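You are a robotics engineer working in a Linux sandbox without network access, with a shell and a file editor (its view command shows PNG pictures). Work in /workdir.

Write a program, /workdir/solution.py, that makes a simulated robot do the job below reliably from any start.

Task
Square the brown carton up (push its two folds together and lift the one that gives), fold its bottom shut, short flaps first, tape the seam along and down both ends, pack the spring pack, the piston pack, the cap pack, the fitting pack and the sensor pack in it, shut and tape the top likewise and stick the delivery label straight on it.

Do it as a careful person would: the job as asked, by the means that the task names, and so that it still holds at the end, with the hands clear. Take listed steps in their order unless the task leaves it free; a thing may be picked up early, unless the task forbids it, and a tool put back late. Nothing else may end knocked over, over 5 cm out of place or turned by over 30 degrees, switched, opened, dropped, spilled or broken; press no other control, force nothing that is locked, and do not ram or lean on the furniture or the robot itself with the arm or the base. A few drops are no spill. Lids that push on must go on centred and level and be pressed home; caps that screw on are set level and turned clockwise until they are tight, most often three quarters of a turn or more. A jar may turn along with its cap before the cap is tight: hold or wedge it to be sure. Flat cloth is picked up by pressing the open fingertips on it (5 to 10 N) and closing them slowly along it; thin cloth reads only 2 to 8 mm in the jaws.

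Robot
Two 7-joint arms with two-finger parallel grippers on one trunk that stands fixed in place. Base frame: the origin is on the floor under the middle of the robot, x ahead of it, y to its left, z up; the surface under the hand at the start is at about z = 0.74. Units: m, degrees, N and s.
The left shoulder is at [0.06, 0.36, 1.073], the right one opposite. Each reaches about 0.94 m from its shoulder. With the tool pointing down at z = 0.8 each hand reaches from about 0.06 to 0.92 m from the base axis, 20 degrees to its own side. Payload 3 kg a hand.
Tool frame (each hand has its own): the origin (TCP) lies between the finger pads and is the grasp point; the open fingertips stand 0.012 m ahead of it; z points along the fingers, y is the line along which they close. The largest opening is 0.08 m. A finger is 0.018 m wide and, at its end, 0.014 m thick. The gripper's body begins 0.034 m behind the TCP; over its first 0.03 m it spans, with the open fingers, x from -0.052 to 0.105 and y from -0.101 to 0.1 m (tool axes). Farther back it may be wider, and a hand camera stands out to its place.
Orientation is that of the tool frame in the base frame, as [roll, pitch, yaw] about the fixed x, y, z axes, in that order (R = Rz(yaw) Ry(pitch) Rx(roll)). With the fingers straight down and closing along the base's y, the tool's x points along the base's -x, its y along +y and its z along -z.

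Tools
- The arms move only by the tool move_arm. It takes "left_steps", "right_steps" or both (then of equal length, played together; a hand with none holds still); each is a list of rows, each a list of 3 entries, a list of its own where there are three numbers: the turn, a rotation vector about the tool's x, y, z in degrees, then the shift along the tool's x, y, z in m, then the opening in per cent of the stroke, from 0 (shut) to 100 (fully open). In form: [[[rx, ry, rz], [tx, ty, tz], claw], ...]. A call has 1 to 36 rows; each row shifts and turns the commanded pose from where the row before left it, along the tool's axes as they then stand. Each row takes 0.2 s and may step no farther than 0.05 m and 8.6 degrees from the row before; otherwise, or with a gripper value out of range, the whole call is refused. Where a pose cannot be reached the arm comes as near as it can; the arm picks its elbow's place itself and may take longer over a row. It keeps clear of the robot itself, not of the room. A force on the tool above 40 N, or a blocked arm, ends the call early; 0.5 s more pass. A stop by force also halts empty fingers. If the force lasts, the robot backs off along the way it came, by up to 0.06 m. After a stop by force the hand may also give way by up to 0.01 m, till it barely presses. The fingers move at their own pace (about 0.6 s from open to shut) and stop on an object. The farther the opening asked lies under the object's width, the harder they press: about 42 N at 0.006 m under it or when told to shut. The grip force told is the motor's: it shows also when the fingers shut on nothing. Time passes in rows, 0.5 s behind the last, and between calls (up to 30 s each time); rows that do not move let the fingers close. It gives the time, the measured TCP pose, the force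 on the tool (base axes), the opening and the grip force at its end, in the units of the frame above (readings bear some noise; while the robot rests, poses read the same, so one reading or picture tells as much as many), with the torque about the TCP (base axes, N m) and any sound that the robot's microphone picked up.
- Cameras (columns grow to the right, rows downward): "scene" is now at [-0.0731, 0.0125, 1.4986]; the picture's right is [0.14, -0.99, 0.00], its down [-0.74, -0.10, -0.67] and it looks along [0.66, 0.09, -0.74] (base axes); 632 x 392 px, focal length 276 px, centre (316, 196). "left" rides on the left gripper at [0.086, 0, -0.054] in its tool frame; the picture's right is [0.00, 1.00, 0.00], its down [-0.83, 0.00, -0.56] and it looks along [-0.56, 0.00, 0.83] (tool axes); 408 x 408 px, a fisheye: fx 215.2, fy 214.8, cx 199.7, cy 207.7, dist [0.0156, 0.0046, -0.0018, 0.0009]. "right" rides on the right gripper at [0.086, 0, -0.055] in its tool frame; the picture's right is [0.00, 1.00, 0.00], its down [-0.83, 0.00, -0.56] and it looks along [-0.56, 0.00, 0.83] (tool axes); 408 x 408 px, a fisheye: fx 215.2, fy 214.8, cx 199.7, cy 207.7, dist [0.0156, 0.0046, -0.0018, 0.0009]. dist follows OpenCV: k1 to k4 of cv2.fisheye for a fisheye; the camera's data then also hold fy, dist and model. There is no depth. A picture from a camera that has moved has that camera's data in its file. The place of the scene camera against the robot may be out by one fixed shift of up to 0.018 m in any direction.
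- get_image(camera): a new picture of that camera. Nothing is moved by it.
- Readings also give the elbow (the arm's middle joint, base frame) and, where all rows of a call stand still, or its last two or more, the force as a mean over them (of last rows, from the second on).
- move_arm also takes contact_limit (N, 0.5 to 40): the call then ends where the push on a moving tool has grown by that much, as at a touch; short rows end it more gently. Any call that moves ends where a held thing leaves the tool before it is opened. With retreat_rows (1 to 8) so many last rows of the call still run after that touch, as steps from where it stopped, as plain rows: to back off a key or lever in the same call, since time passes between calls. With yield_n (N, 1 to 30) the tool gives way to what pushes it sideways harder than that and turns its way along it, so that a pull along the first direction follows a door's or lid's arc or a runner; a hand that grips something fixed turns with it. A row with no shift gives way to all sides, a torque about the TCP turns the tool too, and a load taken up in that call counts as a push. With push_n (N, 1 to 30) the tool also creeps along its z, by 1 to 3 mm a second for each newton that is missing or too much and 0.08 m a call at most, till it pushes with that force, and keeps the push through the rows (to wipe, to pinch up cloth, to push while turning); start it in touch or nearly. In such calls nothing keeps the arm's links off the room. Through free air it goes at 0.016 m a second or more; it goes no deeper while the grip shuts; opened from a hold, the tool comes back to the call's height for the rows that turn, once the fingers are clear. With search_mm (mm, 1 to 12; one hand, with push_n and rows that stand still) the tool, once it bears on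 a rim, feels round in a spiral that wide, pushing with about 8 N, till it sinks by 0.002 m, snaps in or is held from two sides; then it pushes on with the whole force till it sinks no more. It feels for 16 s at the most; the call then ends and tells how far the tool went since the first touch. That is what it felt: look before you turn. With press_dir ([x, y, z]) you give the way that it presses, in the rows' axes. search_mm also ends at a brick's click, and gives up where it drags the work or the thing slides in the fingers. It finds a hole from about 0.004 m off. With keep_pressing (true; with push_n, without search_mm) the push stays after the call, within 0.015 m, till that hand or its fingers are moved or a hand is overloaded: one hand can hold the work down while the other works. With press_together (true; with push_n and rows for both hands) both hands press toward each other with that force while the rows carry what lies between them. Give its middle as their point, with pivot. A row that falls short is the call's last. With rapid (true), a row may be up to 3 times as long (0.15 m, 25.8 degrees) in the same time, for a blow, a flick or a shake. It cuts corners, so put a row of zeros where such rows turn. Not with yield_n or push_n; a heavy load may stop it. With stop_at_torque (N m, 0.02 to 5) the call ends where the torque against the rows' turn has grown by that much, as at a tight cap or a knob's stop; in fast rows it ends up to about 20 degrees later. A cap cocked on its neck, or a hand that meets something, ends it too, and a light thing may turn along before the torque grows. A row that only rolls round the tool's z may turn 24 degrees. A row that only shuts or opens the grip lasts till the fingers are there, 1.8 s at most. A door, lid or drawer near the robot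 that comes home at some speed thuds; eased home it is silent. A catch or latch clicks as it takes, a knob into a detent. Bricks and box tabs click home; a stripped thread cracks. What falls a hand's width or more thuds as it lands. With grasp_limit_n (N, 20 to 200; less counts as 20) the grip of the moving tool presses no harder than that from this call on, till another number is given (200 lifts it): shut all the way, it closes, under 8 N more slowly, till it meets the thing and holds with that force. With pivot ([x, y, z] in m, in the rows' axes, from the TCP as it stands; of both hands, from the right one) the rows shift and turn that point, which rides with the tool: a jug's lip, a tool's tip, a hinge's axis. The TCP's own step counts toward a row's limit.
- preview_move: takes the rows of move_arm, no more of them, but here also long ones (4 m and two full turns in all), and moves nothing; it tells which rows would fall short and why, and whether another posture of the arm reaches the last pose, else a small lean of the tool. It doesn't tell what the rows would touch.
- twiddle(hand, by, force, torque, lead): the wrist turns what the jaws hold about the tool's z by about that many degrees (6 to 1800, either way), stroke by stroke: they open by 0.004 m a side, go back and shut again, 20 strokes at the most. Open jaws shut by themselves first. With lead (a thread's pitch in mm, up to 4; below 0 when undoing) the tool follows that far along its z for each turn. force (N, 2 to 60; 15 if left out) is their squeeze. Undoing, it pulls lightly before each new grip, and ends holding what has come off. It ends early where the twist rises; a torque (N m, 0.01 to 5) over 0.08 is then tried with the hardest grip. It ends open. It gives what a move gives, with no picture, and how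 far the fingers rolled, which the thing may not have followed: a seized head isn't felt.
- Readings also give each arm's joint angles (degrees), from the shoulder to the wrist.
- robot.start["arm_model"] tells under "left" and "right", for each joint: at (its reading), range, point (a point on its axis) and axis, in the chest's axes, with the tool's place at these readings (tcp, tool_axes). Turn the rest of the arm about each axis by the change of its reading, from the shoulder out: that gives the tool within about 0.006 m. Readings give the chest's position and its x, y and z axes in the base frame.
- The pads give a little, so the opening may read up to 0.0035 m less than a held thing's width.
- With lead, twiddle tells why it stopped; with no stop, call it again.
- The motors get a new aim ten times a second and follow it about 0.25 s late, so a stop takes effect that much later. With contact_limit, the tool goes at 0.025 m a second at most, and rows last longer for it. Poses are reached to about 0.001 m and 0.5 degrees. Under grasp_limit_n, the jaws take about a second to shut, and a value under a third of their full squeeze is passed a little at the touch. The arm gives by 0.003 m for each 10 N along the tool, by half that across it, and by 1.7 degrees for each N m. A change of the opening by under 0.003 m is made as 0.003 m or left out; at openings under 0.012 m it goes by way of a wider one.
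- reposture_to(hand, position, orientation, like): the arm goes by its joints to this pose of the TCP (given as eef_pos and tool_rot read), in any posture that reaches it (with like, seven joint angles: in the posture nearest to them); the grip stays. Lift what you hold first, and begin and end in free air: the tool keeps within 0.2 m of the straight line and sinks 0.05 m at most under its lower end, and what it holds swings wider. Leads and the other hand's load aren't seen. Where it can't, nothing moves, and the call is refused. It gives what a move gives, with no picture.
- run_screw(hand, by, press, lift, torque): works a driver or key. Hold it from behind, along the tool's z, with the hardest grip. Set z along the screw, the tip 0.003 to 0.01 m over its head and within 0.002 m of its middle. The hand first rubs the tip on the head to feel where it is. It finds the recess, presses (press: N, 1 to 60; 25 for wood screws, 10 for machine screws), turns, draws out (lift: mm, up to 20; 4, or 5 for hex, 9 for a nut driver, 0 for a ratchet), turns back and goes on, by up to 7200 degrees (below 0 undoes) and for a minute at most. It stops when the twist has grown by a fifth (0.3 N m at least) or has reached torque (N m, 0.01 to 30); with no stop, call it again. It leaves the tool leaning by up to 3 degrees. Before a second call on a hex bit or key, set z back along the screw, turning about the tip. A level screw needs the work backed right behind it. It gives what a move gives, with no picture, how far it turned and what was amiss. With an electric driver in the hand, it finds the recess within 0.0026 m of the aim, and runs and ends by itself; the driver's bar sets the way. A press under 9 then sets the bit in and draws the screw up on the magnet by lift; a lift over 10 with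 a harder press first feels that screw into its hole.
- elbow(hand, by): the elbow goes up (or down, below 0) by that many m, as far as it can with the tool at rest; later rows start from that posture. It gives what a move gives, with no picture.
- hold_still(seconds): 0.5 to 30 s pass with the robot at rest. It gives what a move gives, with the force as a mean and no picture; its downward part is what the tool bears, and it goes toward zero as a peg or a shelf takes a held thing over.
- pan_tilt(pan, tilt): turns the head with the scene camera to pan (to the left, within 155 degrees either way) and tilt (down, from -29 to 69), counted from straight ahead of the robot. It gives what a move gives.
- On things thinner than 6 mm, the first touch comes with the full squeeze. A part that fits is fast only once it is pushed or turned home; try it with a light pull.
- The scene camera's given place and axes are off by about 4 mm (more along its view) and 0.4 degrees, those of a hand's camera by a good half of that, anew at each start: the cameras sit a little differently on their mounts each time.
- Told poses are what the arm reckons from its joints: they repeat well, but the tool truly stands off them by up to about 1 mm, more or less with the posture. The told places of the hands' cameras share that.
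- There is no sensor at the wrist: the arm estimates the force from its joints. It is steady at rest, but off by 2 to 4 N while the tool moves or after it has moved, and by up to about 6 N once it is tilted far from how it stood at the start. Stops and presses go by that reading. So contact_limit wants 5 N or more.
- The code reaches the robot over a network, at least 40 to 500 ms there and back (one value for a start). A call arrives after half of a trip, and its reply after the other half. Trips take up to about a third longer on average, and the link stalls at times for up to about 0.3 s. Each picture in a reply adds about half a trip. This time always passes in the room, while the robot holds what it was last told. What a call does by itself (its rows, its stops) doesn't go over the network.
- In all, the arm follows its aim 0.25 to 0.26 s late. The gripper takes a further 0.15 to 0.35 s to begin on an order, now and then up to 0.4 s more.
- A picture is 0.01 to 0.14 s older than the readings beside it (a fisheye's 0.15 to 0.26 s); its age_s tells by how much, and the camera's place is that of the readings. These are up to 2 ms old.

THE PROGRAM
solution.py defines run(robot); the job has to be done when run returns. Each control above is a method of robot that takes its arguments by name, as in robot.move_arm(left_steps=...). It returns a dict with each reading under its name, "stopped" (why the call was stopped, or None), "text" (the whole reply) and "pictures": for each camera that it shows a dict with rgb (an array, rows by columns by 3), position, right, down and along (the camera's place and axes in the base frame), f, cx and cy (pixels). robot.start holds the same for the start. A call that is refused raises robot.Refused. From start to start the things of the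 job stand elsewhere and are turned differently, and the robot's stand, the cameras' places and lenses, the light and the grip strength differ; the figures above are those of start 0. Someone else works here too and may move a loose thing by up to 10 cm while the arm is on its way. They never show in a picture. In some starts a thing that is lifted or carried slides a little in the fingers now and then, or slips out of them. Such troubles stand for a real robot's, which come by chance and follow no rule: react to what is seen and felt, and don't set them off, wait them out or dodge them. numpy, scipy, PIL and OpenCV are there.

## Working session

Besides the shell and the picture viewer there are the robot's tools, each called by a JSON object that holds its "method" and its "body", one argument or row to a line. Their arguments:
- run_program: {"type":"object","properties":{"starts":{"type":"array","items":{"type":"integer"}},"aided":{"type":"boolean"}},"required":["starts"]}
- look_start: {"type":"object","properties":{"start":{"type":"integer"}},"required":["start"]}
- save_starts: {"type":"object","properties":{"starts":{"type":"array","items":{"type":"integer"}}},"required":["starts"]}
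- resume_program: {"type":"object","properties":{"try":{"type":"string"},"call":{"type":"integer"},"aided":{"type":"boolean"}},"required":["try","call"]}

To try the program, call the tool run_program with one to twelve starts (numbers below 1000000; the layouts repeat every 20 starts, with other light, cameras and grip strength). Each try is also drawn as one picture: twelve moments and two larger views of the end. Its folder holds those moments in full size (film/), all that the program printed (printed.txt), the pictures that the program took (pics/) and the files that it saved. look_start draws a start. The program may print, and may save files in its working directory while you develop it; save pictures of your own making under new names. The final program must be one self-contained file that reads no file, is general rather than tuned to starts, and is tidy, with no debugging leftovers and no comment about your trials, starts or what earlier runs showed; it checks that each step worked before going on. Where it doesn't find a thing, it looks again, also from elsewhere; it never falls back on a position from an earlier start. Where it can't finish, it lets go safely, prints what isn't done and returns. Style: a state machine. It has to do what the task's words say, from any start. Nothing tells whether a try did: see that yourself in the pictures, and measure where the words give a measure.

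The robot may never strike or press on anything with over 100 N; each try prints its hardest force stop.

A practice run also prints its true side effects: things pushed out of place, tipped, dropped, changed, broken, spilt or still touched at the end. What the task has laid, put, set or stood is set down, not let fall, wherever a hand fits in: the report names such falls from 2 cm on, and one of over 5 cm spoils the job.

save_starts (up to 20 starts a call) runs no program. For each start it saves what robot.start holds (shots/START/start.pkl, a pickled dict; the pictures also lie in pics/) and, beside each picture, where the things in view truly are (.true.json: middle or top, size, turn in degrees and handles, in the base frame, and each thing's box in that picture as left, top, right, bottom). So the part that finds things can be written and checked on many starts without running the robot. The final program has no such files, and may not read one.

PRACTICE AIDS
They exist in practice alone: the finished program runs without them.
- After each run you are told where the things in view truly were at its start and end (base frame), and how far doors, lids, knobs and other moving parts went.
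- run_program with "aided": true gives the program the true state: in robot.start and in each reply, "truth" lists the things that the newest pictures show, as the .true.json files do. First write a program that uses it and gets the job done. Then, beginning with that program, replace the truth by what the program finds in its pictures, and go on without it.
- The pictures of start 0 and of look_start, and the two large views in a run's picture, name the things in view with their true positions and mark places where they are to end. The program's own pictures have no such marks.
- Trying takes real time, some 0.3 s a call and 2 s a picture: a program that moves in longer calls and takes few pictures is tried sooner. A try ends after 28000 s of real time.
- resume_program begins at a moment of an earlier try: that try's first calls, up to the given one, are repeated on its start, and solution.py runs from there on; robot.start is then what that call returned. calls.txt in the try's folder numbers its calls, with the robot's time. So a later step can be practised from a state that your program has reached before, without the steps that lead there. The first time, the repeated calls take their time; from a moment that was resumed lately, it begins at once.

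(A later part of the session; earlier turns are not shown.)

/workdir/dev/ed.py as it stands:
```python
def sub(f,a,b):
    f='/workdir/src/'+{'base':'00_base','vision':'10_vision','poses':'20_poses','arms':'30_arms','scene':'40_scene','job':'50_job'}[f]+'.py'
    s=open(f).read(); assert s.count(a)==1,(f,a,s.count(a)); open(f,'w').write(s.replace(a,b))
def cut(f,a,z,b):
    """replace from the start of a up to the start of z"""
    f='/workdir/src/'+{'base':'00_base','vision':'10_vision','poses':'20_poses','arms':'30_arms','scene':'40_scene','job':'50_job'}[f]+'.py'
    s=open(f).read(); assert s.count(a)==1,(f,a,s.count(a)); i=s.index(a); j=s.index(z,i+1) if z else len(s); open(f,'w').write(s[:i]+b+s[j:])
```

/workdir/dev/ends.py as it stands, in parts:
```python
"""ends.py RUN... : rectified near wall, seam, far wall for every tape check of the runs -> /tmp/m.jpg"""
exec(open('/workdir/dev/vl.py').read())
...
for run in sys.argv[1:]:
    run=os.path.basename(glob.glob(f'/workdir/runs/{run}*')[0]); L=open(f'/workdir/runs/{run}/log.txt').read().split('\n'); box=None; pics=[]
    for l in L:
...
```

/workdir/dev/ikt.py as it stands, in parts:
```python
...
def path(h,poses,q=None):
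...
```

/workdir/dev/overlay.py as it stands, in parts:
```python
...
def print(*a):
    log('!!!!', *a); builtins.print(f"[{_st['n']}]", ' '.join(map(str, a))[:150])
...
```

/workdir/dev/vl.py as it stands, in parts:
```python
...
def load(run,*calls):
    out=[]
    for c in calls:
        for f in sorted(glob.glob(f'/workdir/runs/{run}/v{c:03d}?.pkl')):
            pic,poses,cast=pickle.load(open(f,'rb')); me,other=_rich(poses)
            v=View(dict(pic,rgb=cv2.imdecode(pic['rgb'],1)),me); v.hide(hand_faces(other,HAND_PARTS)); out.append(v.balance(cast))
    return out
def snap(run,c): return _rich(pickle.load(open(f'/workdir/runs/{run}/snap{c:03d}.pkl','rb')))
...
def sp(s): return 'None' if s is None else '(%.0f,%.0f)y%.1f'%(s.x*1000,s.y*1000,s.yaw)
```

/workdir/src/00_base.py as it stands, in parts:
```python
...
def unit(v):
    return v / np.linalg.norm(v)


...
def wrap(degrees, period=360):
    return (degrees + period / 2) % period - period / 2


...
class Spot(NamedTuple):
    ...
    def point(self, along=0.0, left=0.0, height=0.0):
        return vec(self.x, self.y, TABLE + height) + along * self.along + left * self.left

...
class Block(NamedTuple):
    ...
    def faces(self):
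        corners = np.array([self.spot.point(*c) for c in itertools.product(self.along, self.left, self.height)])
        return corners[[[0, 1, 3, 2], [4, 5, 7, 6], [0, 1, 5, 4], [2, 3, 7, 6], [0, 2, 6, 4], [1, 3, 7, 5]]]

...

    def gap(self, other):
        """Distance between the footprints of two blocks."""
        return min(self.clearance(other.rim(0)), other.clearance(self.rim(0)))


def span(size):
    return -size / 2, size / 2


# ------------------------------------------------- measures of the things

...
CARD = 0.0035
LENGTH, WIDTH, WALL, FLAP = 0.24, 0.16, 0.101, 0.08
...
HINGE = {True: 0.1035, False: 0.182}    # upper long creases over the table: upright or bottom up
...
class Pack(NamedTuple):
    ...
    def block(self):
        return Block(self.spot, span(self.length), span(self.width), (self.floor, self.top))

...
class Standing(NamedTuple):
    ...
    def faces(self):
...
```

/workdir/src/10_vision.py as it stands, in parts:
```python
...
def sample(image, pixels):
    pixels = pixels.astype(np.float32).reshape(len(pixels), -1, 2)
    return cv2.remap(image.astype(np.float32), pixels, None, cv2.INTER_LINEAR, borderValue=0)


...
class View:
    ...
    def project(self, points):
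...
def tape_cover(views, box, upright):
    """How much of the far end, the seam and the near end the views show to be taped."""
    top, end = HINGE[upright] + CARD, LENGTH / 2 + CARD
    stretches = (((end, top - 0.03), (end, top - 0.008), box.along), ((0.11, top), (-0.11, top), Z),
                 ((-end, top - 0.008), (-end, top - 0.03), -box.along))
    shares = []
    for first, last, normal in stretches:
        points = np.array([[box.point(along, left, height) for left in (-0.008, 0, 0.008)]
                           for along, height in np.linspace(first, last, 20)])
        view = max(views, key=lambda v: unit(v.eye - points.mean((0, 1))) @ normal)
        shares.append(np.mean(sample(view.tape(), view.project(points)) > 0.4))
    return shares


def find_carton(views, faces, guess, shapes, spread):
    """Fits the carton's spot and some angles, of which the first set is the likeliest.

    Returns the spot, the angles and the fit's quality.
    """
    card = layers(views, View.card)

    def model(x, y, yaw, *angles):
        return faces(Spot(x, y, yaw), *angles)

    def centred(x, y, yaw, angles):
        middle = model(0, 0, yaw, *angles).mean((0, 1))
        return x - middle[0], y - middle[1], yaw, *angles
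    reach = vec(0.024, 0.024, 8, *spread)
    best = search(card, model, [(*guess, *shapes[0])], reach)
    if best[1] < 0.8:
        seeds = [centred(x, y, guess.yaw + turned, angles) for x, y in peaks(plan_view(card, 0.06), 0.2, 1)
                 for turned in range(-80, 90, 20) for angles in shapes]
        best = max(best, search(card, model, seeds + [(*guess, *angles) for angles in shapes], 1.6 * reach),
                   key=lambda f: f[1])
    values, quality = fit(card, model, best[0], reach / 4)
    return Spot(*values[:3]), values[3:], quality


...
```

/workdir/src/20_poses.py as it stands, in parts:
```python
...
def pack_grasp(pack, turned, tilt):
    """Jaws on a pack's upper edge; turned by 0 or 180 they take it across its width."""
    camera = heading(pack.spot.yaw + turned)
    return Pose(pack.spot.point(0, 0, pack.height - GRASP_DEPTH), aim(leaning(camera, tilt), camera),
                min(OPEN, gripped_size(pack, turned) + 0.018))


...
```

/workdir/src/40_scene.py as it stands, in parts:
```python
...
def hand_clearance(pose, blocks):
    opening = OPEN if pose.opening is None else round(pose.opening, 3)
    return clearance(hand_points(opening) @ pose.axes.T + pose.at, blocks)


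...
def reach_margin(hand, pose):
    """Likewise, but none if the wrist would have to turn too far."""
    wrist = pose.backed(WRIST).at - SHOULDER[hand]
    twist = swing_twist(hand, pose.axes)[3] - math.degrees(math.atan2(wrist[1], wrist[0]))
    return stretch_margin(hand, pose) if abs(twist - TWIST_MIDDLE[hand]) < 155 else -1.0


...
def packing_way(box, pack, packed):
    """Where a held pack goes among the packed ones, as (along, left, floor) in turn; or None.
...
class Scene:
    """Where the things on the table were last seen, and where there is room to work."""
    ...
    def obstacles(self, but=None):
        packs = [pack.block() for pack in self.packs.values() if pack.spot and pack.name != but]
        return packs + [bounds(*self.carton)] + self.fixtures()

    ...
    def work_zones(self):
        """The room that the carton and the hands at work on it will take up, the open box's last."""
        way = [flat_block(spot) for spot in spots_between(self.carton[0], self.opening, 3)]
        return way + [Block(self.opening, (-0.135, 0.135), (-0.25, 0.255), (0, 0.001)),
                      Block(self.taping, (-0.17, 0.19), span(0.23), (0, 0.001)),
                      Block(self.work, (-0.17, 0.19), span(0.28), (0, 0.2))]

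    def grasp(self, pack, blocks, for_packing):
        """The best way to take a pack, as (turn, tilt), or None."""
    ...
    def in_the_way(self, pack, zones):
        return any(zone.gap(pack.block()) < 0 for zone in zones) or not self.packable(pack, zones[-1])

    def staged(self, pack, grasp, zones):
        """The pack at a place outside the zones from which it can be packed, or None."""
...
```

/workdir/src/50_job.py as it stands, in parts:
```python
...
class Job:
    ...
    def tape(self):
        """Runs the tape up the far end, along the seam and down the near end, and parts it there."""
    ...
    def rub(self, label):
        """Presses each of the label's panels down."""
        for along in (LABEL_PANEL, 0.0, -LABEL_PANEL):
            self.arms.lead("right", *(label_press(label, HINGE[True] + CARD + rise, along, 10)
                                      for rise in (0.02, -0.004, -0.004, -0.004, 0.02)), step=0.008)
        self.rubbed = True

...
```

```bash
cd /workdir; cat > /tmp/e1.py <<'EOF'
import sys; sys.path.insert(0,'dev')
from ed import *
cut('base','    def gap(self, other):','def span(size)','''    def gap(self, other):
        """Distance between the footprints of two blocks; below zero, how far they overlap."""
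        def apart(block, corners):
            low, high = np.transpose([block.along, block.left])
            local = block.spot.local(corners)[:, :2]
            return max(*(low - local.max(0)), *(local.min(0) - high))
        return max(apart(self, other.faces()[5]), apart(other, self.faces()[5]))


''')
EOF
python3 /tmp/e1.py
cat > /tmp/t1.py <<'EOF'
exec(open('dev/vl.py').read())
import os,re
for run in sorted(glob.glob('runs/074_*'))+sorted(glob.glob('runs/072_start43')):
    run=os.path.basename(run); print(run)
    seen=set()
    for f in sorted(glob.glob(f'runs/{run}/snap*.pkl')):
        d=snap(run,int(f[-7:-4]))
        if d['state']!='pack': continue
        packed=d['job']['packed']; n=len(packed)
        if n in seen or n<3: continue
        seen.add(n); box=d['job']['box'].spot
        print('  ',f[-7:-4],' '.join('%s(%.0f,%.0f,f%.0f,y%.0f)'%(p.name[:3],*(box.local(p.spot.point())[:2]*1000),p.floor*1000,wrap(p.spot.yaw-box.yaw,180)) for p in packed),end=' -> ')
        if d['scene']['packs']:
            pack=next(iter(d['scene']['packs'].values())); w=packing_way(box,pack,packed); print(w and np.array(w)*1000)
        else: print()
EOF
python3 /tmp/t1.py
```

```text
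074_start40
   308 spr(-102,-14,f7,y-89) pis(-48,-12,f7,y-90) cap(12,-14,f4,y90) -> [[-36. -12.  37.]]
   323 spr(-102,-14,f7,y-89) pis(-48,-12,f7,y-90) cap(12,-14,f4,y90) fit(-49,-13,f37,y90) -> [[ 12.  -12.   45.5]]
074_start42
   328 spr(-105,-16,f7,y-90) pis(-49,-16,f7,y-90) cap(9,-12,f4,y90) -> [[-36. -12.  37.]]
   343 spr(-105,-16,f7,y-90) pis(-49,-16,f7,y-90) cap(9,-12,f4,y90) fit(-49,-13,f37,y-89) -> [[  9.  -12.   45.5]]
074_start48
   312 spr(-101,-13,f7,y-88) pis(-48,-13,f7,y90) cap(15,-12,f4,y-89) -> [[-36. -12.  37.]]
   329 spr(-101,-13,f7,y-88) pis(-48,-13,f7,y90) cap(15,-12,f4,y-89) fit(-48,-12,f37,y-90) -> [[ 15.  -12.   45.5]]
074_start49
   276 spr(-102,-14,f7,y89) pis(-47,-13,f7,y-89) cap(14,-14,f4,y90) -> [[-36. -12.  37.]]
   291 spr(-102,-14,f7,y89) pis(-47,-13,f7,y-89) cap(14,-14,f4,y90) fit(-53,-13,f37,y87) -> [[ 15.  -12.   45.5]]
074_start54
   394 spr(-100,-16,f7,y-87) pis(-46,-16,f7,y89) cap(16,-12,f4,y90) -> [[-33. -12.  37.]]
   409 spr(-100,-16,f7,y-87) pis(-46,-16,f7,y89) cap(16,-12,f4,y90) fit(-43,-16,f37,y90) -> [[ 15.  -12.   45.5]]
074_start65
   319 spr(-104,-15,f7,y-90) pis(-48,-14,f7,y89) cap(11,-11,f4,y89) -> [[-36. -12.  37.]]
   336 spr(-104,-15,f7,y-90) pis(-48,-14,f7,y89) cap(11,-11,f4,y89) fit(-50,-14,f37,y88) -> [[ 12.  -12.   45.5]]
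074_start66
   374 spr(-100,-18,f7,y-89) pis(-45,-14,f7,y-90) cap(15,-14,f4,y90) -> [[-33. -12.  37.]]
   391 spr(-100,-18,f7,y-89) pis(-45,-14,f7,y-90) cap(15,-14,f4,y90) fit(-28,-13,f37,y90) -> [[ 15.  -12.   45.5]]
074_start72
   294 spr(-101,-22,f7,y-84) pis(-47,-17,f7,y-89) cap(15,-15,f4,y-90) -> [[-36. -20.  37.]]
   309 spr(-101,-22,f7,y-84) pis(-47,-17,f7,y-89) cap(15,-15,f4,y-90) fit(-46,-21,f37,y90) -> [[ 15.  -12.   45.5]]
072_start43
   305 spr(-102,-19,f7,y-84) pis(-49,-14,f7,y89) cap(12,-12,f4,y90) -> [[-36. -12.  37.]]
   320 spr(-102,-19,f7,y-84) pis(-49,-14,f7,y89) cap(12,-12,f4,y90) fit(-47,-12,f37,y-88) -> [[ 12.  -12.   45.5]]
```

```bash
cd /workdir; ./st 074; grep -n "rub" runs/074_start65/log.txt | cut -c1-260; grep -n "rub" runs/074_start40/log.txt runs/074_start66/log.txt runs/074_start72/log.txt| cut -c1-200
```

```text
runs/074_start40:  survey:0 clear:8,21,34,47,57,60,73 align:73,82 crack:86 align:93 square:97 align:103 stand:107 splay:113 crease:131 crease:141 shut:151 tape:170 check_seam:215 (1.00,1.00,1.00) turn_over:228 splay:246 pack:263,278,293,308,323,338 crease:342 crease:352 shut:362 tape:379 check_seam:422 (1.00,1.00,1.00) label:435 check_label:465
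runs/074_start42:  survey:0 clear:8,21 TROUBLE clear:32,35,48,61,71,84,94 align:94,103 crack:107 align:114 square:118 align:124 stand:128 splay:134 crease:152 crease:162 shut:172 tape:190 check_seam:235 (0.97,1.00,1.00) turn_over:248 splay:266 pack:283,298,313,328,343,347,362 crease:366 crease:376 shut:386 tape:402 check_seam:445 (0.98,0.97,1.00) label:458 check_label:487
runs/074_start48:  survey:0 clear:8,21,34,44,57,70 align:70,79,88 crack:92 align:99 square:103 align:109 stand:113 splay:119 crease:137 crease:147 shut:157 tape:175 check_seam:219 (1.00,1.00,1.00) turn_over:232 splay:250 pack:267,282,297,312,329 TROUBLE pack:346 TROUBLE pack:370 TROUBLE pack:394 TROUBLE pack:418,421 crease:425 crease:435 shut:445 tape:461 TROUBLE restore_gun:481 check_seam:484 tape:489
runs/074_start49:  survey:0 clear:8,21,34 align:34,43,52 crack:56 align:63 square:67 align:73 stand:77 splay:83 crease:101 crease:111 shut:121 tape:138 check_seam:183 (1.00,1.00,1.00) turn_over:195 splay:213 pack:230,246,261,276,291,306 crease:310 crease:320 shut:330 tape:347 check_seam:390 (1.00,1.00,1.00) label:403 check_label:431
runs/074_start54:  survey:0 clear:8,21,34,44,54,64,74,84,94,104,114,124,134,144,157 align:157,166 crack:170 align:177 square:181 align:187 stand:191 splay:197 crease:216 crease:227 shut:238 tape:255 check_seam:300 (0.98,0.95,1.00) turn_over:313 splay:331 pack:348,363,378,394,409,424 crease:428 crease:438 shut:448 tape:464 check_seam:507 (0.97,0.97,1.00) label:520 check_label:548
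runs/074_start65:  survey:0 clear:8,21,34,47,57,70 align:70,80 crack:84 align:91 square:95 align:101 stand:105 splay:111 crease:128 crease:138 shut:148 tape:166 check_seam:210 (1.00,1.00,1.00) turn_over:223 splay:241 pack:258,273 TROUBLE pack:286,289,304,319,336,353 crease:357 crease:367 shut:377 tape:394 check_seam:437 (1.00,1.00,1.00) label:450 TROUBLE check_label:483 TROUBLE check_label:499,509
runs/074_start66:  survey:0 clear:8,21,34,44,57,67,77,90 align:90,99,109 crack:113 align:120 square:124 align:130 stand:134 splay:140 crease:158 crease:168 shut:178 tape:196 TROUBLE restore_gun:237 check_seam:240 tape:245 check_seam:281 (1.00,1.00,1.00) turn_over:294 splay:312 pack:329,344,359,374,391,406 crease:410 crease:420 shut:430 tape:447 check_seam:490 (1.00,1.00,1.00) label:503 check_label:531
runs/074_start72:  survey:0 clear:8 TROUBLE clear:19,22,35,48 align:48,57,66 crack:70 align:77 square:81 align:87 stand:92 splay:98 crease:116 crease:126 shut:136 tape:155 check_seam:198 (0.97,1.00,1.00) turn_over:211 splay:229 pack:246,249,264,279,294,309,324 crease:328 crease:338 shut:348 tape:365 check_seam:407 (0.83,1.00,1.00) tape:420 check_seam:454 (0.87,1.00,1.00) tape:467 check_seam:501 (0.85,1.00,1.00) label:514 check_label:544
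580:477 1093s  rub:2141 R(595,-251,880) miss2/0 
581:478 1095s  rub:2141 R(556,-251,859)F(-2,3,5) miss22/0 q(-11,18,21,130,0,40,-140) STOP stopped in row 9 (right hand): the force on the tool passed its limit at 40 N (the readings are from after the 
599:492 1122s  rub:2160 R(594,-251,881) 
600:493 1125s  rub:2160 R(556,-250,881) 
601:494 1128s  rub:2160 R(517,-249,859)F(-2,3,1) miss22/0 q(3,12,9,138,8,38,-144) STOP stopped in row 10 (right hand): the force on the tool passed its limit at 40 N (the readings are from after th 
618:507 1151s  rub:2160 R(593,-252,881) 
619:508 1154s  rub:2160 R(555,-251,880) 
620:509 1158s  rub:2160 R(517,-250,881) 
runs/074_start40/log.txt:563:463 995s  rub:2141 R(611,-216,880) delivery_label=(582,-218,845)y-90
runs/074_start40/log.txt:564:464 998s  rub:2141 R(574,-216,881) 
runs/074_start40/log.txt:565:465 1001s  rub:2141 R(535,-216,880) 
runs/074_start66/log.txt:642:529 1208s  rub:2141 R(624,-216,880) 
runs/074_start66/log.txt:643:530 1212s  rub:2141 R(585,-216,880) 
runs/074_start66/log.txt:644:531 1215s  rub:2141 R(548,-216,881) 
runs/074_start72/log.txt:650:542 1263s  rub:2141 R(613,-218,881) 
runs/074_start72/log.txt:651:543 1266s  rub:2141 R(574,-218,882) 
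runs/074_start72/log.txt:652:544 1270s  rub:2141 R(536,-218,882) 
```

```bash
cd /workdir; for r in 074_start40 074_start49 074_start72; do echo $r; grep -E "^====|SEE carton" runs/$r/log.txt | awk '/^====/{s=$2} /SEE/{print "   ", s, $3, $4}' | sed -n '5,30p'; done
```

```text
074_start40
    splay (583,-184)y-0.3 (72.2,0.9,3.8,-1.0,2.3)
    inspect (580,-182)y-0.7 (90.2,-41.8,-44.1,2.9,2.4)
    inspect (586,-186)y1.5 (87.3,-42.8,-44.6,2.4,47.5)
    inspect (582,-182)y1.4 (85.7,-42.5,-47.5,48.4,47.1)
    shut (579,-187)y1.6 (88.3,46.2,44.8,86.0,81.6)
    tape (601,-202)y20.5 (87.9,46.5,44.9,86.0,77.0)
    check_seam (604,-202)y22.3 (86.9,102.6,105.2,90.0,90.2)
    turn_over (581,-184)y0.5 (87.6,89.3,104.3,90.0,90.3)
    splay (580,-181)y-1.0 (92.4,1.5,4.3,-0.8,0.7)
    inspect (579,-182)y-1.4 (92.3,-42.5,-42.0,0.3,1.5)
    inspect (576,-183)y-1.8 (92.3,-42.8,-42.0,0.6,-0.2)
    inspect (584,-180)y-1.4 (92.3,-42.3,-42.0,0.1,42.7)
    inspect (578,-181)y-1.2 (92.2,-42.5,-42.2,44.4,42.4)
    shut (578,-185)y-0.9 (92.6,49.3,43.7,90.3,91.0)
    tape (601,-202)y20.5 (92.7,49.6,42.7,90.1,92.5)
    check_seam (604,-201)y20.9 (92.6,100.8,93.4,90.0,90.2)
    label (581,-183)y0.0 (92.8,104.2,92.9,90.0,90.1)
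    check_label (582,-184)y0.1 (92.7,103.1,92.4,90.0,90.3)
074_start49
    align (593,-150)y-0.7 (72.0)
    splay (594,-183)y-0.3 (71.9,1.3,-0.1,-0.8,1.7)
    inspect (588,-183)y-0.6 (90.5,-41.0,-40.6,5.1,2.4)
    inspect (595,-188)y2.0 (85.8,-42.2,-41.0,3.5,46.9)
    inspect (589,-187)y0.9 (86.2,-42.2,-41.3,46.7,47.2)
    shut (588,-190)y0.9 (87.6,45.8,43.4,86.0,80.2)
    tape (601,-201)y20.1 (87.3,46.2,43.0,86.0,79.4)
    check_seam (604,-198)y22.0 (87.1,106.2,98.1,90.0,90.3)
    turn_over (589,-182)y-0.1 (87.2,93.7,102.1,90.0,90.3)
    splay (591,-182)y-1.5 (92.0,1.9,1.0,-2.2,2.2)
    inspect (589,-183)y-1.6 (91.9,-41.7,-39.5,-0.4,2.3)
    inspect (588,-183)y-1.8 (91.8,-41.3,-39.5,0.2,1.1)
    inspect (595,-182)y-1.8 (92.1,-41.9,-39.2,-2.7,44.0)
    inspect (590,-184)y-1.4 (92.1,-41.4,-39.7,44.3,43.0)
    shut (589,-187)y-1.2 (92.2,41.0,41.8,87.5,86.2)
    tape (601,-203)y20.1 (92.2,40.9,41.6,87.0,87.6)
    check_seam (604,-202)y20.7 (92.5,105.2,93.8,90.0,90.2)
    label (590,-183)y0.1 (92.3,110.2,93.2,90.0,90.2)
    check_label (592,-182)y-0.1 (92.6,96.1,93.8,90.0,90.2)
074_start72
    align (557,-83)y5.1 (68.1)
    splay (581,-185)y0.6 (71.8,-0.1,-2.2,-2.5,-1.8)
    inspect (579,-184)y1.0 (89.0,-43.4,-42.1,-0.8,-1.2)
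    inspect (584,-189)y1.9 (86.8,-43.7,-42.6,-0.5,45.7)
    inspect (579,-187)y0.3 (87.6,-45.0,-46.7,49.3,46.1)
    shut (577,-191)y1.7 (88.1,46.7,42.8,86.0,83.9)
    tape (563,-203)y25.4 (87.7,47.6,42.8,86.0,82.8)
    check_seam (566,-203)y26.7 (87.5,91.0,88.9,90.0,89.9)
    turn_over (581,-188)y0.7 (87.8,91.2,90.2,90.0,90.1)
    splay (579,-185)y-0.0 (91.9,1.7,0.4,-1.9,-0.1)
    inspect (579,-186)y-1.0 (92.6,-44.6,-41.9,-0.2,-0.1)
    inspect (575,-188)y-1.3 (92.7,-45.0,-41.4,-0.2,-1.6)
    inspect (583,-186)y-1.1 (92.7,-45.3,-40.9,0.3,45.7)
    inspect (577,-190)y-1.3 (92.9,-45.1,-41.2,44.1,44.7)
    shut (577,-196)y-0.1 (92.0,43.0,42.5,89.5,86.3)
    tape (564,-206)y25.0 (91.9,48.4,42.4,89.5,87.7)
    check_seam (567,-205)y25.6 (92.1,88.2,91.4,90.0,90.0)
    check_seam (568,-206)y25.7 (92.0,88.0,91.0,90.0,90.0)
    check_seam (568,-207)y26.2 (91.9,88.0,90.3,90.0,90.0)
    label (580,-186)y0.2 (92.2,86.0,93.0,90.0,90.0)
    check_label (580,-186)y0.3 (92.3,85.2,94.1,90.0,90.0)
```

```bash
cd /workdir; cat > /tmp/t2.py <<'EOF'
exec(open('dev/vl.py').read())
import os,re
ims=[]
for run in ['074_start72','074_start54','074_start42','074_start40']:
    log=open(f'runs/{run}/log.txt').read().splitlines()
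    for f in sorted(glob.glob(f'runs/{run}/f*_tape.jpg'))[:2]:
        c=int(os.path.basename(f)[1:4])
        vs=sorted(glob.glob(f'runs/{run}/v*r.pkl')); calls=[int(os.path.basename(v)[1:4]) for v in vs]; calls=[k for k in calls if k<=c][-2:]
        views=load(run,*calls)
        d=snap(run,c); b=d['job']['box']; box=b.spot; upright=b.upright if d['state']!='x' else 0
        top,end=HINGE[upright]+CARD,LENGTH/2+CARD
        for sgn in (1,-1):
            pts=np.array([[box.point(sgn*end,l,top-h) for l in np.arange(-.05,.05,.0005)] for h in np.arange(-0.005,.075,.0005)])
            view=max(views,key=lambda v: unit(v.eye-pts.mean((0,1)))@(sgn*box.along))
            px=view.project(pts).astype(np.float32)
            im=cv2.remap(view.picture['rgb'],px,None,cv2.INTER_LINEAR); t=sample(view.tape(),px)
            im2=np.repeat((t*255).astype(np.uint8)[...,None],3,2)
            for i in (im,im2): cv2.rectangle(i,(84,26),(116,70),(255,0,0),1)
            ims.append(np.vstack([im,im2]))
rows=[np.hstack(ims[i:i+8]) for i in range(0,16,8)]
cv2.imwrite('/tmp/m.jpg',np.vstack(rows)[...,::-1])
EOF
python3 /tmp/t2.py
```

```text
(no output)
```

View /tmp/m.jpg

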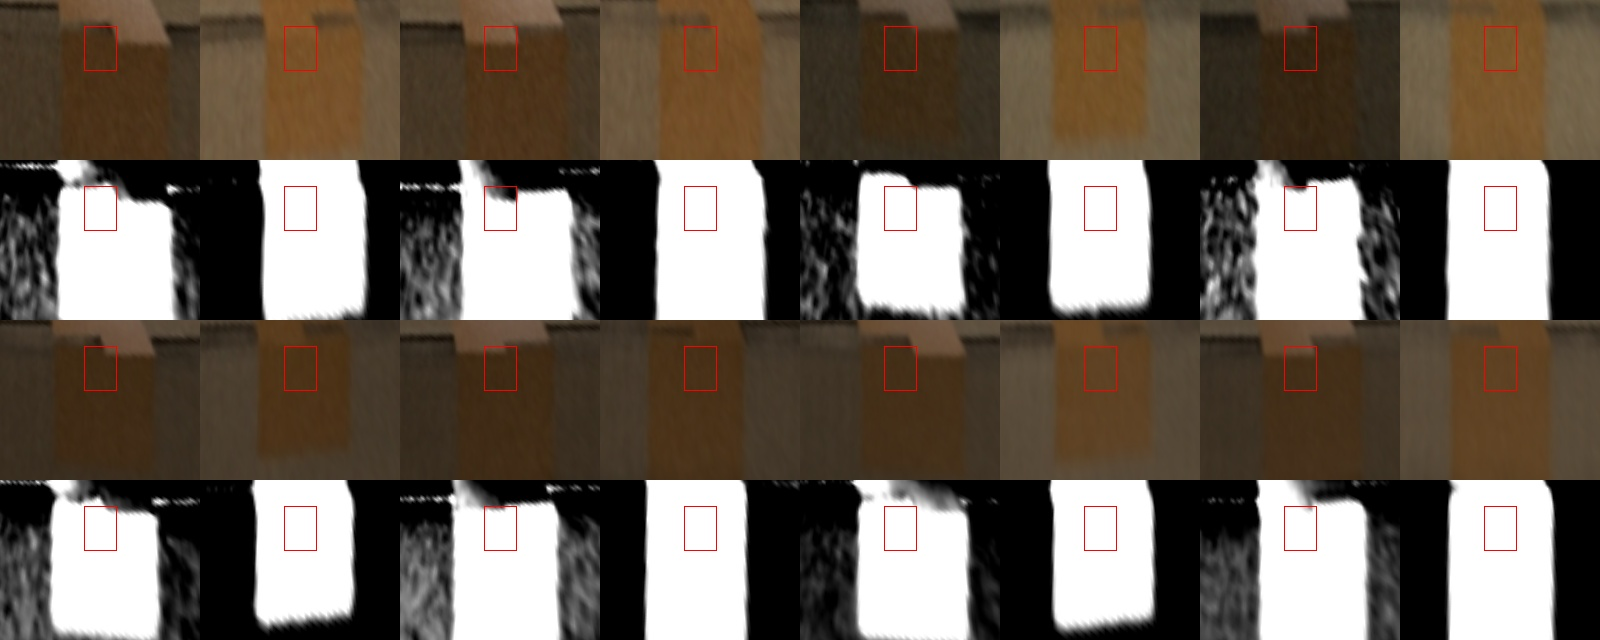

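```bash
cd /workdir; cat > /tmp/e2.py <<'EOF'
import sys; sys.path.insert(0,'dev')
from ed import *
cut('vision','    stretches = (((end, top - 0.03)','def find_carton','''    stretches = (((end, top - 0.04), (end, top - 0.02), box.along), ((0.11, top), (-0.11, top), Z),
                 ((-end, top - 0.012), (-end, top - 0.04), -box.along))
    shares = []
    for first, last, normal in stretches:
        points = np.array([[box.point(along, left, height) for left in (-0.008, 0, 0.008)]
                           for along, height in np.linspace(first, last, 20)])
        taped = [sample(view.tape() * view.free, view.project(points)) > 0.4
                 for view in views if (view.eye - points.mean((0, 1))) @ normal > 0]
        shares.append(np.mean(np.any(taped, 0)))
    return shares


''')
sub('job','for rise in (0.02, -0.004, -0.004, -0.004, 0.02)), step=0.008)','for rise in (0.02, 0.005, 0.002, 0, -0.002, -0.0035, -0.0035, -0.0035, 0.02)), step=0.008)')
EOF
python3 /tmp/e2.py
cat > /tmp/t3.py <<'EOF'
exec(open('dev/vl.py').read())
import os,re
for run in sorted(glob.glob('runs/07[2-4]_*')):
    run=os.path.basename(run)
    for f in sorted(glob.glob(f'runs/{run}/f*_tape.jpg')):
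        c=int(os.path.basename(f)[1:4])
        vs=sorted(glob.glob(f'runs/{run}/v*r.pkl')); calls=[int(os.path.basename(v)[1:4]) for v in vs]; calls=[k for k in calls if k<=c][-2:]
        views=load(run,*calls)
        try: d=snap(run,c)
        except Exception: continue
        b=d['job']['box']
        print(run,c,np.round(tape_cover(views,b.spot,b.upright),2))
EOF
python3 /tmp/t3.py; ./lg 074_start54 8 157 | grep -E "====|SEE|SURVEY" | cut -c1-110
```

```text
072_start43 224 [1. 1. 1.]
072_start43 511 [1. 1. 1.]
073_start21 244 [1.   0.83 1.  ]
074_start40 228 [1. 1. 1.]
074_start40 435 [1. 1. 1.]
074_start42 248 [1. 1. 1.]
074_start42 458 [1.   0.97 1.  ]
074_start48 232 [1. 1. 1.]
074_start49 195 [1. 1. 1.]
074_start49 403 [1. 1. 1.]
074_start54 313 [1.   0.95 1.  ]
074_start54 520 [1.   0.97 1.  ]
074_start65 223 [1. 1. 1.]
074_start65 450 [1. 1. 1.]
074_start66 294 [1. 1. 1.]
074_start66 503 [1. 1. 1.]
074_start72 211 [1. 1. 1.]
074_start72 420 [1. 1. 1.]
074_start72 467 [1. 1. 1.]
074_start72 514 [1. 1. 1.]
 SEE gun (593,-577)y5.7 1
 SEE label (670,114)y24.0
 SEE spring pack (473,-22)y32.4 0.032
 SEE piston pack (485,242)y124.4 0.03
 SEE fitting pack (458,94)y150.7 0.03
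 SEE sensor pack (640,-14)y118.4 0.036
 SEE cap pack (540,120)y77.5 0.042
 SURVEY True (812,-454,-30) (560,-225)y8.0 (550,-230)y0.0 (600,-200)y21.0
==== clear (call 8, real 66 s)
 SEE spring pack (474,-23)y32.3 0.032
 SEE spring pack (580,270)y32.0 0.032
==== clear (call 21, real 125 s)
 SEE sensor pack (642,-11)y119.5 0.036
 SEE sensor pack (681,270)y118.1 0.036
==== clear (call 34, real 169 s)
 SEE cap pack (541,122)y78.0 0.042
 SEE cap pack (548,89)y78.4 0.042
==== clear (call 44, real 194 s)
 SEE cap pack (548,90)y78.1 0.042
 SEE cap pack (530,60)y78.4 0.042
==== clear (call 54, real 222 s)
 SEE cap pack (530,61)y78.5 0.042
 SEE cap pack (504,38)y77.9 0.042
==== clear (call 64, real 253 s)
 SEE cap pack (504,37)y77.9 0.042
 SEE cap pack (479,14)y77.8 0.042
==== clear (call 74, real 287 s)
 SEE cap pack (480,15)y77.6 0.042
 SEE cap pack (446,14)y77.9 0.042
==== clear (call 84, real 314 s)
 SEE cap pack (446,14)y78.1 0.042
 SEE cap pack (429,-16)y78.1 0.042
==== clear (call 94, real 338 s)
 SEE cap pack (429,-16)y78.1 0.042
 SEE cap pack (435,-52)y77.5 0.042
==== clear (call 104, real 368 s)
 SEE cap pack (435,-52)y77.6 0.042
 SEE cap pack (429,-84)y77.6 0.042
==== clear (call 114, real 395 s)
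 SEE cap pack (429,-85)y77.6 0.042
 SEE cap pack (434,-52)y77.5 0.042
==== clear (call 124, real 423 s)
 SEE cap pack (434,-53)y77.6 0.042
 SEE cap pack (429,-86)y77.6 0.042
==== clear (call 134, real 454 s)
 SEE cap pack (429,-87)y77.7 0.042
 SEE cap pack (435,-54)y77.3 0.042
==== clear (call 144, real 482 s)
 SEE cap pack (435,-54)y78.0 0.042
 SEE cap pack (540,170)y212.5 0.042
==== clear (call 157, real 525 s)
==== align (call 157, real 525 s)
```

```bash
cd /workdir; cat > /tmp/t4.py <<'EOF'
exec(open('dev/vl.py').read())
import os,re
ims=[]
for run,c in [('074_start54',313),('074_start54',520),('074_start42',458),('073_start21',244),('074_start72',420)]:
        vs=sorted(glob.glob(f'runs/{run}/v*r.pkl')); calls=[int(os.path.basename(v)[1:4]) for v in vs]; calls=[k for k in calls if k<=c][-2:]
        views=load(run,*calls)
        d=snap(run,c); b=d['job']['box']; box=b.spot; upright=b.upright
        top=HINGE[upright]+CARD
        pts=np.array([[box.point(a,l,top) for a in np.arange(-.14,.14,.0007)] for l in np.arange(.04,-.04,-.0007)])
        row=[]
        for view in views:
            px=view.project(pts).astype(np.float32)
            im=cv2.remap(view.picture['rgb'],px,None,cv2.INTER_LINEAR); t=sample(view.tape()*view.free,px)
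            row+=[im,np.repeat((t*255).astype(np.uint8)[...,None],3,2)]
        ims.append(np.hstack(row))
cv2.imwrite('/tmp/m.jpg',np.vstack(ims)[...,::-1])
EOF
python3 /tmp/t4.py
```

```text
(no output)
```

View /tmp/m.jpg

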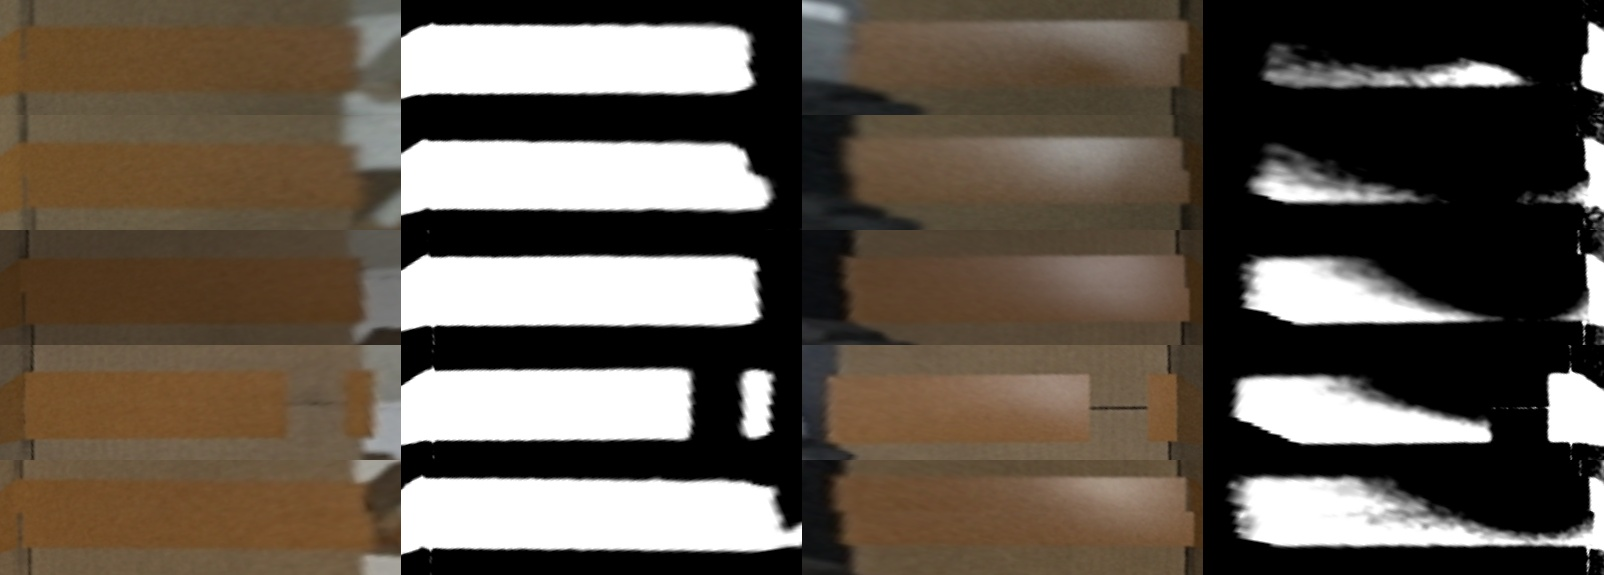

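```bash
cd /workdir; python3 - <<'EOF'
import sys; sys.path.insert(0,'dev')
from ed import *
sub('vision','((0.11, top), (-0.11, top), Z)','((0.102, top), (-0.11, top), Z)')
EOF
cat > /tmp/t5.py <<'EOF'
exec(open('dev/vl.py').read())
for c in (34,44,54,64,74,84,94,104,114,144):
    d=snap('074_start54',c); s=Scene(); vars(s).update(d['scene']); zones=s.work_zones()
    t=time.time()
    print(c,[ (p.name[:3],sp(p.spot)) for p in s.packs.values() if s.in_the_way(p,zones)],end=' ')
    pack=s.packs['cap pack']; g=s.grasp(pack,s.obstacles(pack.name),False)
    print(g,end=' ')
    if g: m=s.staged(pack,g,zones); print(m and sp(m.spot),end=' ')
    print('%.1fs'%(time.time()-t))
    if c in (34,94):
        for turned in (0,180):
            for tilt in (0,22,40,-20):
                pose=pack_grasp(pack,turned,tilt); print('    ',turned,tilt,'%.3f'%reach_margin('left',pose),['%.3f'%hand_clearance(pose,[b]) for b in s.obstacles(pack.name)[:7]])
EOF
python3 /tmp/t5.py; cat dev/mock.py | head -80
```

```text
34 [('cap', '(540,120)y77.5')] None 0.1s
     0 0 0.251 ['0.054', '0.043', '0.020', '0.092', '0.174', '-0.002', '-0.002']
     0 22 0.225 ['0.080', '0.048', '0.016', '0.103', '0.140', '0.003', '-0.004']
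     0 40 0.196 ['0.093', '0.053', '0.012', '0.112', '0.113', '0.006', '-0.009']
     0 -20 0.261 ['0.015', '0.022', '0.016', '0.075', '0.191', '-0.011', '-0.011']
     180 0 0.251 ['0.049', '0.043', '0.020', '0.092', '0.120', '-0.002', '-0.002']
     180 22 0.262 ['0.038', '0.033', '0.016', '0.073', '0.145', '-0.012', '-0.012']
     180 40 0.257 ['0.033', '0.025', '0.014', '0.055', '0.175', '-0.020', '-0.011']
     180 -20 -1.000 ['0.064', '0.047', '0.017', '0.102', '0.101', '0.002', '-0.005']
44 [('cap', '(548,89)y78.4')] None 0.0s
54 [('cap', '(530,60)y78.4')] (0, 40) (540,150)y33.4 1.9s
64 [('cap', '(504,38)y77.9')] (180, 22) (540,150)y212.9 2.0s
74 [('cap', '(479,14)y77.8')] (180, 22) (540,150)y212.8 1.9s
84 [('cap', '(446,14)y77.9')] (0, 0) (540,150)y32.9 2.2s
94 [('cap', '(429,-16)y78.1')] (0, 0) (540,150)y33.1 2.1s
     0 0 0.261 ['0.165', '0.082', '0.056', '0.248', '0.065', '0.147', '0.123']
     0 22 0.213 ['0.183', '0.099', '0.063', '0.257', '0.050', '0.155', '0.131']
     0 40 0.170 ['0.203', '0.120', '0.061', '0.265', '0.030', '0.162', '0.138']
     0 -20 0.294 ['0.147', '0.068', '0.017', '0.220', '0.066', '0.128', '0.104']
     180 0 -1.000 ['0.183', '0.122', '0.051', '0.248', '0.065', '0.147', '0.123']
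     180 22 -1.000 ['0.144', '0.104', '0.028', '0.216', '0.066', '0.126', '0.102']
     180 40 0.310 ['0.115', '0.090', '0.020', '0.172', '0.064', '0.102', '0.087']
     180 -20 -1.000 ['0.193', '0.134', '0.062', '0.256', '0.039', '0.154', '0.130']
104 [('cap', '(435,-52)y77.5')] (0, 0) (540,150)y32.5 2.2s
114 [('cap', '(429,-84)y77.6')] (0, 0) (540,150)y32.6 2.2s
144 [('cap', '(435,-54)y77.3')] (0, 0) (540,150)y32.3 2.1s
import sys,traceback; sys.path.insert(0,'/workdir/dev')
from kin import ARM
__name__='x'
exec(open('/workdir/dev/layouts.py').read())
for f in ('20_poses','30_arms','40_scene','50_job'): exec(compile(open(f'/workdir/src/{f}.py').read(),f,'exec'))
def swivel(h,q):
    p,R,P,A=ARM[h].fk(q); s=P[1]; w=P[4]; e=P[3]; u=unit(w-s); up=unit(Z-u*u[2]); out=np.cross(up,u)*SIDE[h]
    return math.degrees(math.atan2((e-s)@out,(e-s)@up))
class Mock:
    class Refused(Exception): pass
    def __init__(s):
        s.start=pickle.load(open('/workdir/shots/0/start.pkl','rb')); s.r={k:v for k,v in s.start.items()}; s.t=0; s.n=0
        s.q={h:ARM[h].q0 for h in HANDS}; s.p={h:Pose(vec(*s.r[h+'_eef_pos']),DOWN,.08) for h in HANDS}
    def where(s): return '>'.join(f'{f.name}:{f.lineno}' for f in traceback.extract_stack() if f.filename=='50_job' and f.name not in('run','<lambda>'))
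    def move_arm(s,**k):
        s.n+=1; N=max(len(k.get(h+'_steps',[])) for h in HANDS); assert 0<N<=36; s.t+=.2*N+.8; bad={}; hh=ag=1
        for i in range(N):
          for h in HANDS:
            if h+'_steps' not in k: continue
            r,t,o=k[h+'_steps'][i]; assert np.linalg.norm(r)<8.6 and np.linalg.norm(t)<.05,(r,t,s.where())
            p=s.p[h]; p=s.p[h]=Pose(p.at+p.axes@t,p.axes@turn(vec(*r),1),o*.0008)
            A=ARM[h]; q,e=A.ik(p.at,p.axes,s.q[h],2,w=.5); q,e=A.ik(p.at,p.axes,q,12); s.q[h]=q
            if e>.003: bad[h]=(round(e,3),np.round(p.at,2),np.round(q))
          C=[]
          for h in HANDS:
            p_,R_,P_,A_=ARM[h].fk(s.q[h]); ch=[P_[1],P_[2],P_[3],P_[4],p_-.207*R_[:,2],p_-.12*R_[:,2]]
            C.append(np.vstack([np.linspace(a,b,15) for a,b in zip(ch,ch[1:])]))
          ag=min(ag,cKDTree(C[0]).query(C[1])[0].min())
          P=[hand_points(round(s.p[h].opening,2))@s.p[h].axes.T+s.p[h].at for h in HANDS]
          if np.linalg.norm(s.p['left'].at-s.p['right'].at)<.35: hh=min(hh,cKDTree(P[0]).query(P[1])[0].min())
          for h,pts in zip(HANDS,P):
            c=clearance(pts,job.scene.fixtures()[:2]+job.scene.fixtures()[5:]) if job.scene.gun else 1
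            if min(c,pts[:,2].min()-TABLE+.001)<0: bad['hit'+h]=round(c,3),round(pts[:,2].min(),3)
          if job.done==6 and 'slide' not in s.where():
            c=Block(job.box.spot,span(.247),span(.167),(0,.107)).clearance(np.vstack(P))
            if c<.002: bad['box']=round(c,3)
        if ag<.185: bad['armgap']=round(ag,3),round(swivel('right',s.q['right']))
        if hh<.015: bad['hands']=round(hh,3)
        if bad: print('  ',s.where(),str(bad).replace('np.float64',''))
        for h in HANDS:
            p=s.p[h]; s.r.update({h+'_eef_pos':p.at,h+'_tool_rot':Rotation.from_matrix(p.axes).as_euler('xyz',degrees=True),h+'_opening':p.opening if p.opening>0 or not job.has_gun else .022,h+'_joint angles':s.q[h],h+'_gripper_force':20,h+'_ft_force':(0,SIDE[h]*20,0) if 'roll_box' in s.where() else (0,0,5)})
        s.r['stopped']='touch' if 'press' in s.where() and 'contact_limit' in k else None
        return dict(s.r)
    def hold_still(s,seconds): s.t+=seconds; return dict(s.r)
    def reposture_to(s,hand,**k):
        print('   ease',hand,s.where(),np.round(s.q[hand])); p=s.p[hand]; s.q[hand]=ARM[hand].ik(p.at,p.axes,k['like'])[0]; print('      ->',np.round(s.q[hand]),round(swivel(hand,s.q[hand]))); s.t+=3; s.r[hand+'_joint angles']=s.q[hand]; return dict(s.r)
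from scipy.spatial import cKDTree
pics=[0]
def look(s,*h): pics[0]+=len(h); return [type('V',(),{'hide':lambda *a:0})()]*len(h)
Arms.look=look; Arms.bear_down=lambda *a:0; Job.tack=lambda s:15; Arms.grip=lambda s,h,*a: s.jaws(h,0.0)
find_carton=lambda v,f,g,a,sp:(g,a[0],1); find_gun=lambda v,g:(g,1); find_label=lambda v,a,g:g; find_label_on=lambda v,g,h:g; tape_cover=lambda *a:[1]
find_packed=lambda v,p,b,t:None
Scene.find_packs=lambda s,v,n:list(n)
def survey(s,v):
    s.leaflet=L['leaflet']; s.gun=L['gun']; s.label=L['label']; s.packs={p.name:p.at(sp) for p,sp in L['packs'].items()}; s.carton=(L['flat'],flat_block(L['flat']).faces())
    t=L['table']; g=ground(0); loc=t.spot.local(g)
    s.area=((loc[...,0]>t.along[0])&(loc[...,1]>t.left[0])&(loc[...,1]<t.left[1])&(g[...,0]<s.leaflet[0])).astype(np.uint8)
    s.opening,s.work,s.taping=s.opening_spot(),s.work_spot(),s.taping_spot(); return True
Scene.survey=survey
for k in map(int,sys.argv[1:]):
    L=layout(k); m=Mock(); job=Job(m); pics[0]=0; print('LAYOUT',k); job.run(job.survey); print('sim',round(m.t),'calls',m.n,'pics',pics[0])
```

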